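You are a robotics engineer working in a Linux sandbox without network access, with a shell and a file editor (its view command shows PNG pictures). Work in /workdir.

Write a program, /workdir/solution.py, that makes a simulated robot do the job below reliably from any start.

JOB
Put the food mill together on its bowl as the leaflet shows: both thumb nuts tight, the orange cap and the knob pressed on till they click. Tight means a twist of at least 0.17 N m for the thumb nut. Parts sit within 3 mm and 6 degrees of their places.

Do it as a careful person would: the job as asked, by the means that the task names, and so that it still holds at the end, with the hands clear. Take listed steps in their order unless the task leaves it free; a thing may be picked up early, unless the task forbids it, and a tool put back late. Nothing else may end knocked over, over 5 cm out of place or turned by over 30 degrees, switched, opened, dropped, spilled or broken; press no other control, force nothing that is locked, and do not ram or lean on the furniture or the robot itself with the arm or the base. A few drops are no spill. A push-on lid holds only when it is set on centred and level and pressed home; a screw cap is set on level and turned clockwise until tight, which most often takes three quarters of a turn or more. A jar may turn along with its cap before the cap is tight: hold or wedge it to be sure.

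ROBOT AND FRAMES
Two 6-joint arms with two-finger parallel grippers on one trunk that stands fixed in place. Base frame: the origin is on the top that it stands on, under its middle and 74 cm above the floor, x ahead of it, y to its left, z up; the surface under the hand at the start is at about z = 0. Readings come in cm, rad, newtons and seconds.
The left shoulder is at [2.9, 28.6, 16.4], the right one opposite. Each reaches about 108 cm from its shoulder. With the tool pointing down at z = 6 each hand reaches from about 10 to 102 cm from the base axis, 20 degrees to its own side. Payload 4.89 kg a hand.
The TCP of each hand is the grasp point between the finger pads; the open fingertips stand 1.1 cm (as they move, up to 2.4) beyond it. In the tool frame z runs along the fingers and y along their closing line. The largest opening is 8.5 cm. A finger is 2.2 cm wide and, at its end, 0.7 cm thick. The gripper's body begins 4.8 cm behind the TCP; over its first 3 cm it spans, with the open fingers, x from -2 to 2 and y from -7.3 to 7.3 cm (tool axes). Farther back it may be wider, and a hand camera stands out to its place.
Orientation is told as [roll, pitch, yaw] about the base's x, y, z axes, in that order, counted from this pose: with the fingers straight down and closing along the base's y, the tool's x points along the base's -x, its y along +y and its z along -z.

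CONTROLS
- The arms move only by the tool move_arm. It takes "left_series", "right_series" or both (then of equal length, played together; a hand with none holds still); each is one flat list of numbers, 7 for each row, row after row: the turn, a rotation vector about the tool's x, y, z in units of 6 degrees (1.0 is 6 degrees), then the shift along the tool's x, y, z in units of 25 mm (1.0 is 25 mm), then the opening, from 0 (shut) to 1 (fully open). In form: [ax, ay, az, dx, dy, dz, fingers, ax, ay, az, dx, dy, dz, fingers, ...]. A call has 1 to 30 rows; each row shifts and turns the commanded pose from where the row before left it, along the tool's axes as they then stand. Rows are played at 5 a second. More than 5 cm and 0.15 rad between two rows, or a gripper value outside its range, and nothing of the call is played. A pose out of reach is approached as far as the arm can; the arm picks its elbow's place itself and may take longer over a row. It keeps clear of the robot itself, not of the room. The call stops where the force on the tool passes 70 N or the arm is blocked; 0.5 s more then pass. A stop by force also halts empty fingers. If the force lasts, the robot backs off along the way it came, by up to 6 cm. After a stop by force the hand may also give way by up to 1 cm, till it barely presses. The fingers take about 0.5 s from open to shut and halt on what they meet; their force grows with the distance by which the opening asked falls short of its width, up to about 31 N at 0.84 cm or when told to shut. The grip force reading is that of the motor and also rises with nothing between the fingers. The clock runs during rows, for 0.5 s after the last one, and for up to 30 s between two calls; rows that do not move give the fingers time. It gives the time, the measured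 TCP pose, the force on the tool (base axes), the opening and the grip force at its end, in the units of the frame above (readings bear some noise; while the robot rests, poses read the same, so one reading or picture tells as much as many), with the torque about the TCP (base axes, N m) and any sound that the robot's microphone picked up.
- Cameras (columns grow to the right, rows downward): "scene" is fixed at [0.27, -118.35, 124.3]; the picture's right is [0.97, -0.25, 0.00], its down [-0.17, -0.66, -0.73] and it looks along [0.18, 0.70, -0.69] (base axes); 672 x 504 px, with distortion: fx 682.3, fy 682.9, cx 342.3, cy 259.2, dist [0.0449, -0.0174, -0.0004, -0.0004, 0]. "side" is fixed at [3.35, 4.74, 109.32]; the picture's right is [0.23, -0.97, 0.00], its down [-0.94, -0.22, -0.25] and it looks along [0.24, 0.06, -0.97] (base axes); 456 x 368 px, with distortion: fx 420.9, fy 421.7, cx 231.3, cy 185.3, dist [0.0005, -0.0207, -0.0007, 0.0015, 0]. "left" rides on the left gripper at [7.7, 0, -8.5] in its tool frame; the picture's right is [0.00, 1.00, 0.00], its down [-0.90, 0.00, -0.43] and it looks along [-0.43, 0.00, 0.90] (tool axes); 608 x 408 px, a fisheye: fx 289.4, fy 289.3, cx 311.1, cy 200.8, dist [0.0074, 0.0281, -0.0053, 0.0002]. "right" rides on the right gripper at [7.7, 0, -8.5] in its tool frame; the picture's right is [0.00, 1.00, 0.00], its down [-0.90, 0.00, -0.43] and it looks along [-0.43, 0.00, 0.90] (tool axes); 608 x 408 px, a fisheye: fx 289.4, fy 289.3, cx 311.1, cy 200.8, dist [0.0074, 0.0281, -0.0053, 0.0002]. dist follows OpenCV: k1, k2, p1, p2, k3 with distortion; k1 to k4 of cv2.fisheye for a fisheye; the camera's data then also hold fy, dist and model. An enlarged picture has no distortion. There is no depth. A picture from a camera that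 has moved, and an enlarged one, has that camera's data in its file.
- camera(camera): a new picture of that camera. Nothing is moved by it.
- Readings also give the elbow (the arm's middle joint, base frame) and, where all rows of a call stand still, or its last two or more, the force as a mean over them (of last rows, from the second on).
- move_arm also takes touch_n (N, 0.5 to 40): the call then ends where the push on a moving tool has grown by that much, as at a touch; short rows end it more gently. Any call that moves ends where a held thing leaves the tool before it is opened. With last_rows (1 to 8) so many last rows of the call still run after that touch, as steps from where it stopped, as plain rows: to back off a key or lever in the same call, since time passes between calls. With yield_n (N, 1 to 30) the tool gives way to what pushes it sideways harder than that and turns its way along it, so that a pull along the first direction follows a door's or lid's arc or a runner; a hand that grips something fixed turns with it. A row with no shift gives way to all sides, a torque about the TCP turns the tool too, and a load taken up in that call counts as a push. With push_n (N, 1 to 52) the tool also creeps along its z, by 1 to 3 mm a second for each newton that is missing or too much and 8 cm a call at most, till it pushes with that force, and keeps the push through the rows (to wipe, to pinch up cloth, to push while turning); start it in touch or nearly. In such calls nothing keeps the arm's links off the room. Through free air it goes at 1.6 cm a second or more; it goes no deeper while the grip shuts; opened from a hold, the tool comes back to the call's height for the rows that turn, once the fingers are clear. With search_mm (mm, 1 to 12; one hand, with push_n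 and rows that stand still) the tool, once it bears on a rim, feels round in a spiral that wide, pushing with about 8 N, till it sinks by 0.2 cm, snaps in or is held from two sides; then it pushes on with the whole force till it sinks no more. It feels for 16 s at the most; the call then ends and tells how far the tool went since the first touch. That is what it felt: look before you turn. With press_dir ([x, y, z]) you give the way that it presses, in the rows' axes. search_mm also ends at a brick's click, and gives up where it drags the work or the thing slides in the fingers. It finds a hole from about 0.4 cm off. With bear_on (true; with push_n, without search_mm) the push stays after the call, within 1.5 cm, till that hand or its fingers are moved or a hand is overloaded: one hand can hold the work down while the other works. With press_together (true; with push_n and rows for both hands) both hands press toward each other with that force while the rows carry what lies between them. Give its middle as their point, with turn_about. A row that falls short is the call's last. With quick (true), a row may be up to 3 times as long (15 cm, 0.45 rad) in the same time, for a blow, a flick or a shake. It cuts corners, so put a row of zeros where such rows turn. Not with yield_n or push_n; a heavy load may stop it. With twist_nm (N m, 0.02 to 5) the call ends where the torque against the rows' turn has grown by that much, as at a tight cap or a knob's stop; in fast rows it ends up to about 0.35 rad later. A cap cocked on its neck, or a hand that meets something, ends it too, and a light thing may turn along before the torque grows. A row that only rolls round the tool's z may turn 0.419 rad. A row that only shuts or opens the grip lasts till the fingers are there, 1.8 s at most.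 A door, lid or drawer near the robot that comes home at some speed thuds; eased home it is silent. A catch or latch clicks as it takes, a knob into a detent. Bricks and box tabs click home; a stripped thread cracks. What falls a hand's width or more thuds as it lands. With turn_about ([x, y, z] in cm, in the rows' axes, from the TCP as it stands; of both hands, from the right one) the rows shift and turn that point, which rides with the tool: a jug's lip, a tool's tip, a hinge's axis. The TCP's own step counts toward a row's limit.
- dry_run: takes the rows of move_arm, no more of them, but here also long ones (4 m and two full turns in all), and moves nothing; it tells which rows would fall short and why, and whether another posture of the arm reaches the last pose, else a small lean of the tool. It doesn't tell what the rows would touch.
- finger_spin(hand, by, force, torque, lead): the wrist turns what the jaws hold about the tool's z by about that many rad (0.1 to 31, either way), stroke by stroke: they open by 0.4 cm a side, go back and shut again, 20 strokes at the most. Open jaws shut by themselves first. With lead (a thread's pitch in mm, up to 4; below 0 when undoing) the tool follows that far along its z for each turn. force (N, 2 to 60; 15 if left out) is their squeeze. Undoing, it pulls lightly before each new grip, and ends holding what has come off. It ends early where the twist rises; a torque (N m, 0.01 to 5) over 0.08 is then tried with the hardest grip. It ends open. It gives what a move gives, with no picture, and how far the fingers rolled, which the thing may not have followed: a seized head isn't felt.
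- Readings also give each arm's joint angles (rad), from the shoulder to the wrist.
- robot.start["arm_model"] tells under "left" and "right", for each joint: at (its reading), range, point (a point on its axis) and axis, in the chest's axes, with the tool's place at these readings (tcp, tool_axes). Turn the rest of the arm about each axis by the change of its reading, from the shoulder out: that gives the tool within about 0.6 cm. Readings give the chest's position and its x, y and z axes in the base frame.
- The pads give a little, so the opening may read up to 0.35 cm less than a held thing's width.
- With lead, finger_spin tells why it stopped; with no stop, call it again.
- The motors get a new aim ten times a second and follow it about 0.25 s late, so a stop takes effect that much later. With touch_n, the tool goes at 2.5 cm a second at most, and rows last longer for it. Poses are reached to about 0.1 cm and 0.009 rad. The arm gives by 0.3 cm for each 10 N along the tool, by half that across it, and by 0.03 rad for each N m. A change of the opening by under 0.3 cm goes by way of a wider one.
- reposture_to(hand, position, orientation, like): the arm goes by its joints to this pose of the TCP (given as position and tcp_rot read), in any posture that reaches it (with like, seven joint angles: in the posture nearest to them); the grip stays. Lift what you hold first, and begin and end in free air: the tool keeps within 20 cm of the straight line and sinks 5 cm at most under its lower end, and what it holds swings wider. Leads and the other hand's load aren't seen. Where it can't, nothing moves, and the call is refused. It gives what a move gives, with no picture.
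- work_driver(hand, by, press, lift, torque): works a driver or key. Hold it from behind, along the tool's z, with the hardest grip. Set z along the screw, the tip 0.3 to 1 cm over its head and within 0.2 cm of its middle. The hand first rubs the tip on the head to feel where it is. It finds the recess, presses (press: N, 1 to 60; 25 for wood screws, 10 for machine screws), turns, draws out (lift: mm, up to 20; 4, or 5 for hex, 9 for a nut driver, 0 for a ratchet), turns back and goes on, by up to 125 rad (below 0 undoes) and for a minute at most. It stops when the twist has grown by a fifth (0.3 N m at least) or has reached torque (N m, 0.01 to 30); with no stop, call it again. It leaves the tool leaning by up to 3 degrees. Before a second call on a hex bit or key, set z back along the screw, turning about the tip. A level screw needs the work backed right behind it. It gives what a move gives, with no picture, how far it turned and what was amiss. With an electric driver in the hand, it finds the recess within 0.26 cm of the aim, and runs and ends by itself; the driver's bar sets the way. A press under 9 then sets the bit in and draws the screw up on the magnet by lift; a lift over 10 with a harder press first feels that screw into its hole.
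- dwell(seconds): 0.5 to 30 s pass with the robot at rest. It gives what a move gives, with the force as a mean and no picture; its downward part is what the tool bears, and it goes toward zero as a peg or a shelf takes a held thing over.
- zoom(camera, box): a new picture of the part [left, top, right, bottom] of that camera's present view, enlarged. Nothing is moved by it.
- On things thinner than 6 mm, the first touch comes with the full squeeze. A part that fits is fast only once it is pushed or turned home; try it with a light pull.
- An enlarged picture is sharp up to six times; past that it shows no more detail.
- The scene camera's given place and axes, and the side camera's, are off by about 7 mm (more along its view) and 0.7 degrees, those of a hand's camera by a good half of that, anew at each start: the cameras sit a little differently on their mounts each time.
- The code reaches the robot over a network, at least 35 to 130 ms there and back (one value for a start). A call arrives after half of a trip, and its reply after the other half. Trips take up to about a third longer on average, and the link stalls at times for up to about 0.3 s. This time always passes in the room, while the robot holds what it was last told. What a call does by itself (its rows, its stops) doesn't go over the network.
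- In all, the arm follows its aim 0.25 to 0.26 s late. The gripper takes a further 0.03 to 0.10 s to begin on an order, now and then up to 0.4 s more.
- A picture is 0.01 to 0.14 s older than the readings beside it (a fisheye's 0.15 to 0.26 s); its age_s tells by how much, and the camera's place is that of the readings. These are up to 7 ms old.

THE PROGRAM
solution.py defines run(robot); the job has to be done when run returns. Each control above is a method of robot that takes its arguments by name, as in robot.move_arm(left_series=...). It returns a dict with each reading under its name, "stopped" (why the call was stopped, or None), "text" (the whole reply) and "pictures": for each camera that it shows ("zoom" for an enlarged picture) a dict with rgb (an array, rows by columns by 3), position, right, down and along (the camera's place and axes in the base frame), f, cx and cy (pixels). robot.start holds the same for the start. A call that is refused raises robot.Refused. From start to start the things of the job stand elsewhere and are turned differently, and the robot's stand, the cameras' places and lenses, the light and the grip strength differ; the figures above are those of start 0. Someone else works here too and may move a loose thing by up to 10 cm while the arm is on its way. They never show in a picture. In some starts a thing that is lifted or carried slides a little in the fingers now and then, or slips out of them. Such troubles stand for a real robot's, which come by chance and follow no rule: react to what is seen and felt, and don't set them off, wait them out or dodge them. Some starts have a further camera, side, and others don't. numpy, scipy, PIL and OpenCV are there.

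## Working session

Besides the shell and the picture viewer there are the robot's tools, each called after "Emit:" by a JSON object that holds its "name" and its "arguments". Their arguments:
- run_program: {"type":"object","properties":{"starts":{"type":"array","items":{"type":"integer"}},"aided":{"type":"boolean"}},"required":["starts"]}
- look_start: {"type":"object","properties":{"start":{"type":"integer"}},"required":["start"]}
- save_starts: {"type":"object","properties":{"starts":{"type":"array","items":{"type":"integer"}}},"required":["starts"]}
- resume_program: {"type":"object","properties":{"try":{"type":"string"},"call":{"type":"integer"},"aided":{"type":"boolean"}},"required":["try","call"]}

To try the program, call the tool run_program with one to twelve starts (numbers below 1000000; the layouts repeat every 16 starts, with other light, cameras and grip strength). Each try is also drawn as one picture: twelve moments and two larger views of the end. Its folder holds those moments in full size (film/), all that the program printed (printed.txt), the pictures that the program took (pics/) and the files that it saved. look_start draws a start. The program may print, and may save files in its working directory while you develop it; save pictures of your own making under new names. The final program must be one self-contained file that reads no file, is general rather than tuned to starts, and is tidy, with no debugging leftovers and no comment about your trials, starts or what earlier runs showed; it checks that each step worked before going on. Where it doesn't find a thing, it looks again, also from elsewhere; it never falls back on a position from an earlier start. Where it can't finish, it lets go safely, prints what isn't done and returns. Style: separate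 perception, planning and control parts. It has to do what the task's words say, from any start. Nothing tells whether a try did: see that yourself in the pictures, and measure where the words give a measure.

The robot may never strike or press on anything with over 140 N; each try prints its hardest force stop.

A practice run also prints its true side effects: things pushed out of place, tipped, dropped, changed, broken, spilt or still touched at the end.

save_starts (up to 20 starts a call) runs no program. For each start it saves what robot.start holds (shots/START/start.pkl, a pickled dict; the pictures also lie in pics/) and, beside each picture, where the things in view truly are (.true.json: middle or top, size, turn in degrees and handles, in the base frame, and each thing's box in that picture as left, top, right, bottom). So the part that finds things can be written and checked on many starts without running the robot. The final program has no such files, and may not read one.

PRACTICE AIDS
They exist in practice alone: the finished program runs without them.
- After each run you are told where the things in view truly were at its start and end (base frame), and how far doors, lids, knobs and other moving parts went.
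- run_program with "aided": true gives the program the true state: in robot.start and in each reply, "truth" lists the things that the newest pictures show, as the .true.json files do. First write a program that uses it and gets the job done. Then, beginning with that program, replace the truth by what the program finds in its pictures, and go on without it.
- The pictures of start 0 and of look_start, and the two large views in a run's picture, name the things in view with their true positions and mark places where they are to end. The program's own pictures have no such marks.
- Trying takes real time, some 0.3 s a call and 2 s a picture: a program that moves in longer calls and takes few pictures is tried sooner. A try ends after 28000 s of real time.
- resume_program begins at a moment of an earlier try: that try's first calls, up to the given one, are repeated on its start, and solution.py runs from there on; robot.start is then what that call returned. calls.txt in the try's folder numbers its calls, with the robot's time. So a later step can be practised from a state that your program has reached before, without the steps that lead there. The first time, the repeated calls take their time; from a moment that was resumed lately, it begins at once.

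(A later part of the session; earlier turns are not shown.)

View /workdir/v/setbacks042.png

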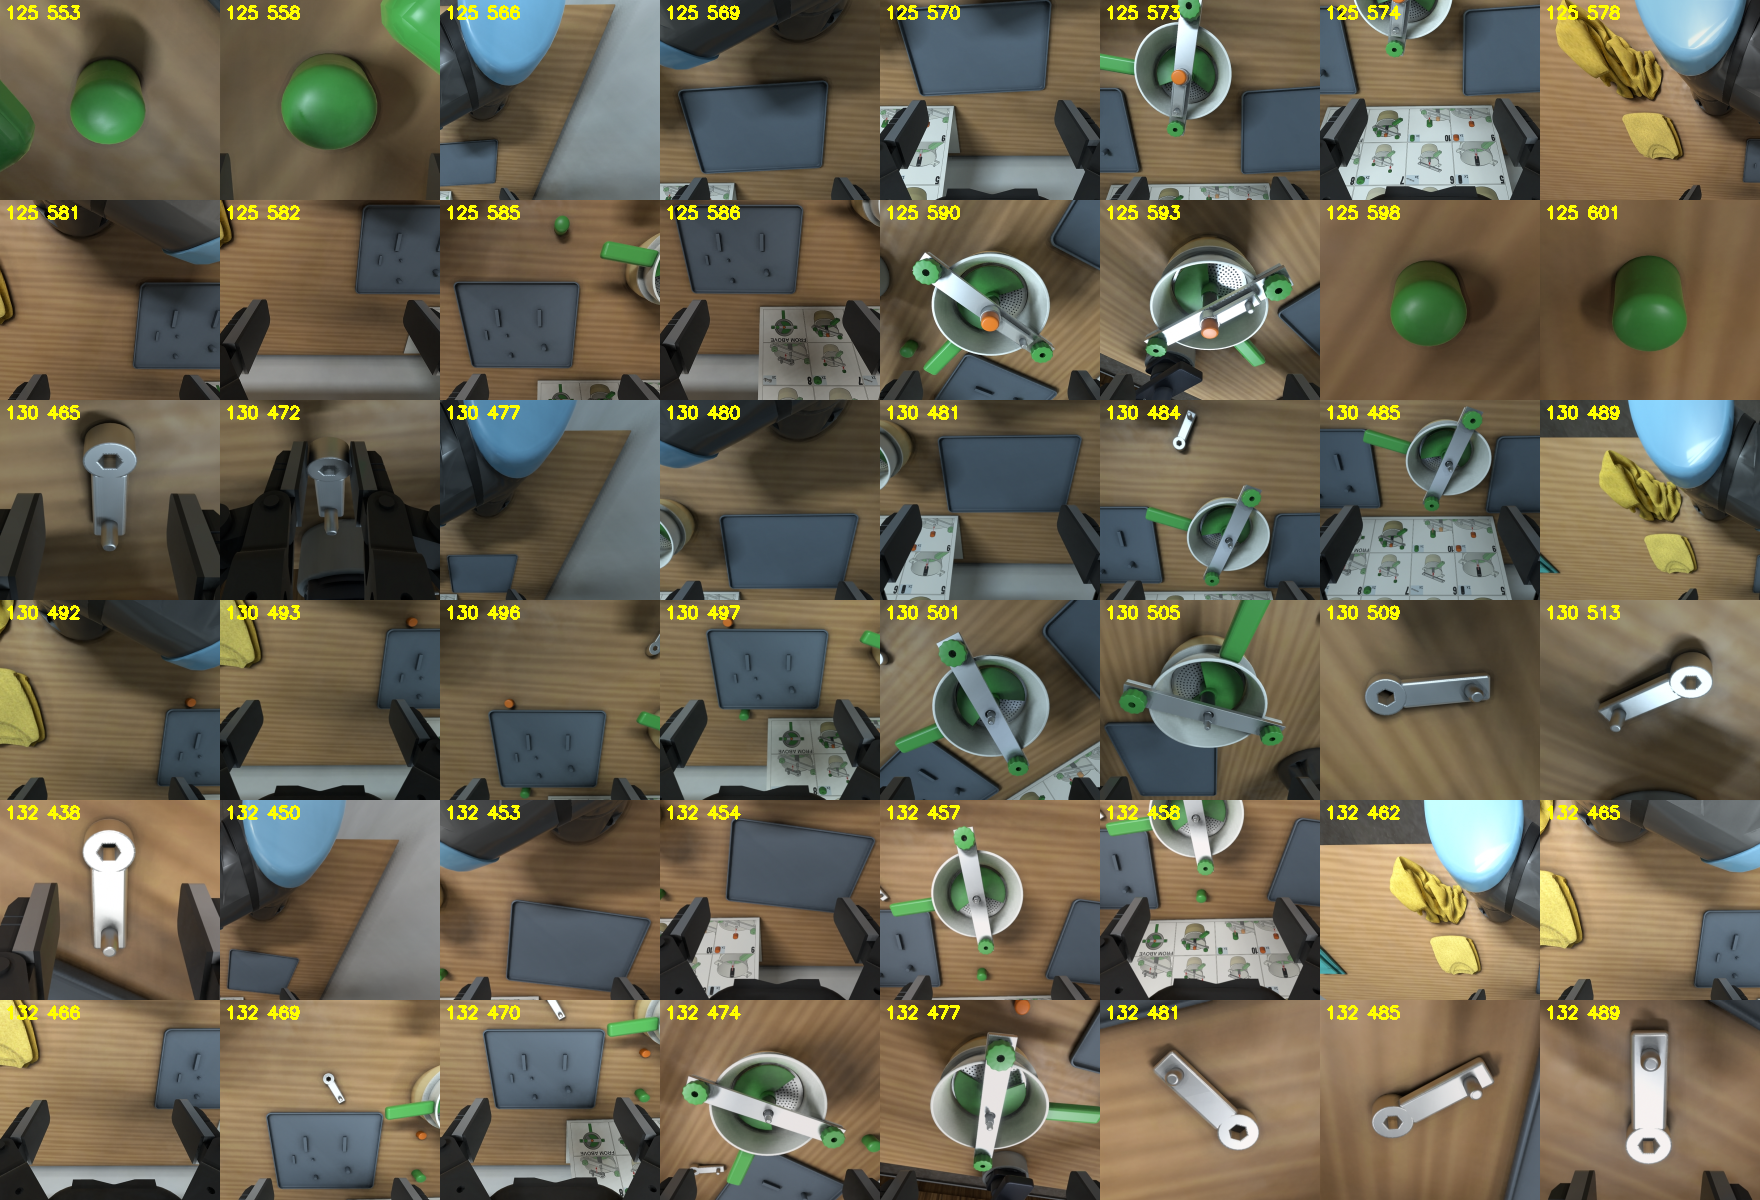

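```bash
cd /workdir && sed -n 1420,1434p solution.py; sed -n 1795,1835p solution.py
```

```text
        if "time" in reply:
            self.read(reply)
            self.other.read(reply)
            self.check_grip(reply)
            self.other.check_grip(reply)
        return reply

    def check_grip(self, reply):
        left_tool = f"({self.side} hand): the held thing left" in (reply.get("stopped") or "")
        if self.held and (left_tool or self.width < self.held_width / 2):
            thing, self.held = self.held, None
            raise Trouble(f"the {thing.part.name} slipped out of the fingers")

    @property
    def span(self):
class Handling:
    """Picks things up, watches them in the hand and sets them down."""

    def __init__(self, bench):
        self.bench = bench

    def reach(self, hand, thing, grip, views):
        """Brings the open fingers round the thing, after a last look at it. Returns the tool's goal."""
        bench, part = self.bench, thing.form
        bench.go(hand, thing.pose @ grip @ shift(z=-stand_off(part)), part.width + FINGER_PLAY)
        views = [*views, hand.look(thing.middle, 1.05 * part.mesh.radius + 0.8)]
        others = bench.standing(thing)
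        frame, shares = fit_pose(part, thing.pose, views, part.spread(thing.pose), others=others)
        share = max(shares[-1], share_at(part, thing.pose, views[-1], others))
        may_be_hidden = bench.on_mill(thing) or bench.space(hand).hides(thing.middle, part.mesh.radius, views[-1].eye)
        if share < 0.6 * shares[:-1].mean() and not may_be_hidden:
            raise Trouble(f"the {part.name} is no longer where it was")
        thing.pose = straightened(part, frame)
        tool = thing.pose @ grip
        if hand.line(tool @ shift(z=-1), touch_n=6) or hand.line(tool, touch_n=6):
            raise Trouble(f"the fingers met something on the way to the {part.name}")
        return tool

    def pick(self, hand, thing, grip, views):
        part = thing.form
        tool = self.reach(hand, thing, grip, views)
        hand.set_opening(0)
        width = width_at(part, grip)
        if abs(hand.width - width) > 0.45 or hand.width < width / 2:
            raise Trouble(f"the fingers did not close on the {part.name}")
        lift = max(LIFT, part.travel + 1) if self.bench.on_mill(thing) else LIFT
        along_pads = (inverse(hand.pose) @ tool)[:3, 3] * [1, 0, 1]
        hand.held, hand.held_at, hand.held_width = thing, shift(*along_pads) @ inverse(grip), hand.width
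        hand.taken, thing.pose, thing.fast, thing.seated = replace(thing), None, False, False
        hand.line(shift(z=lift) @ hand.pose, stride=1)
        if self.watch_load(hand):
            sunk = hand.taken.pose[2, 3] + lift - (hand.pose @ hand.held_at)[2, 3]
            if sunk > 0.3:
                hand.line(shift(z=sunk) @ hand.pose, stride=1)

    @staticmethod
```

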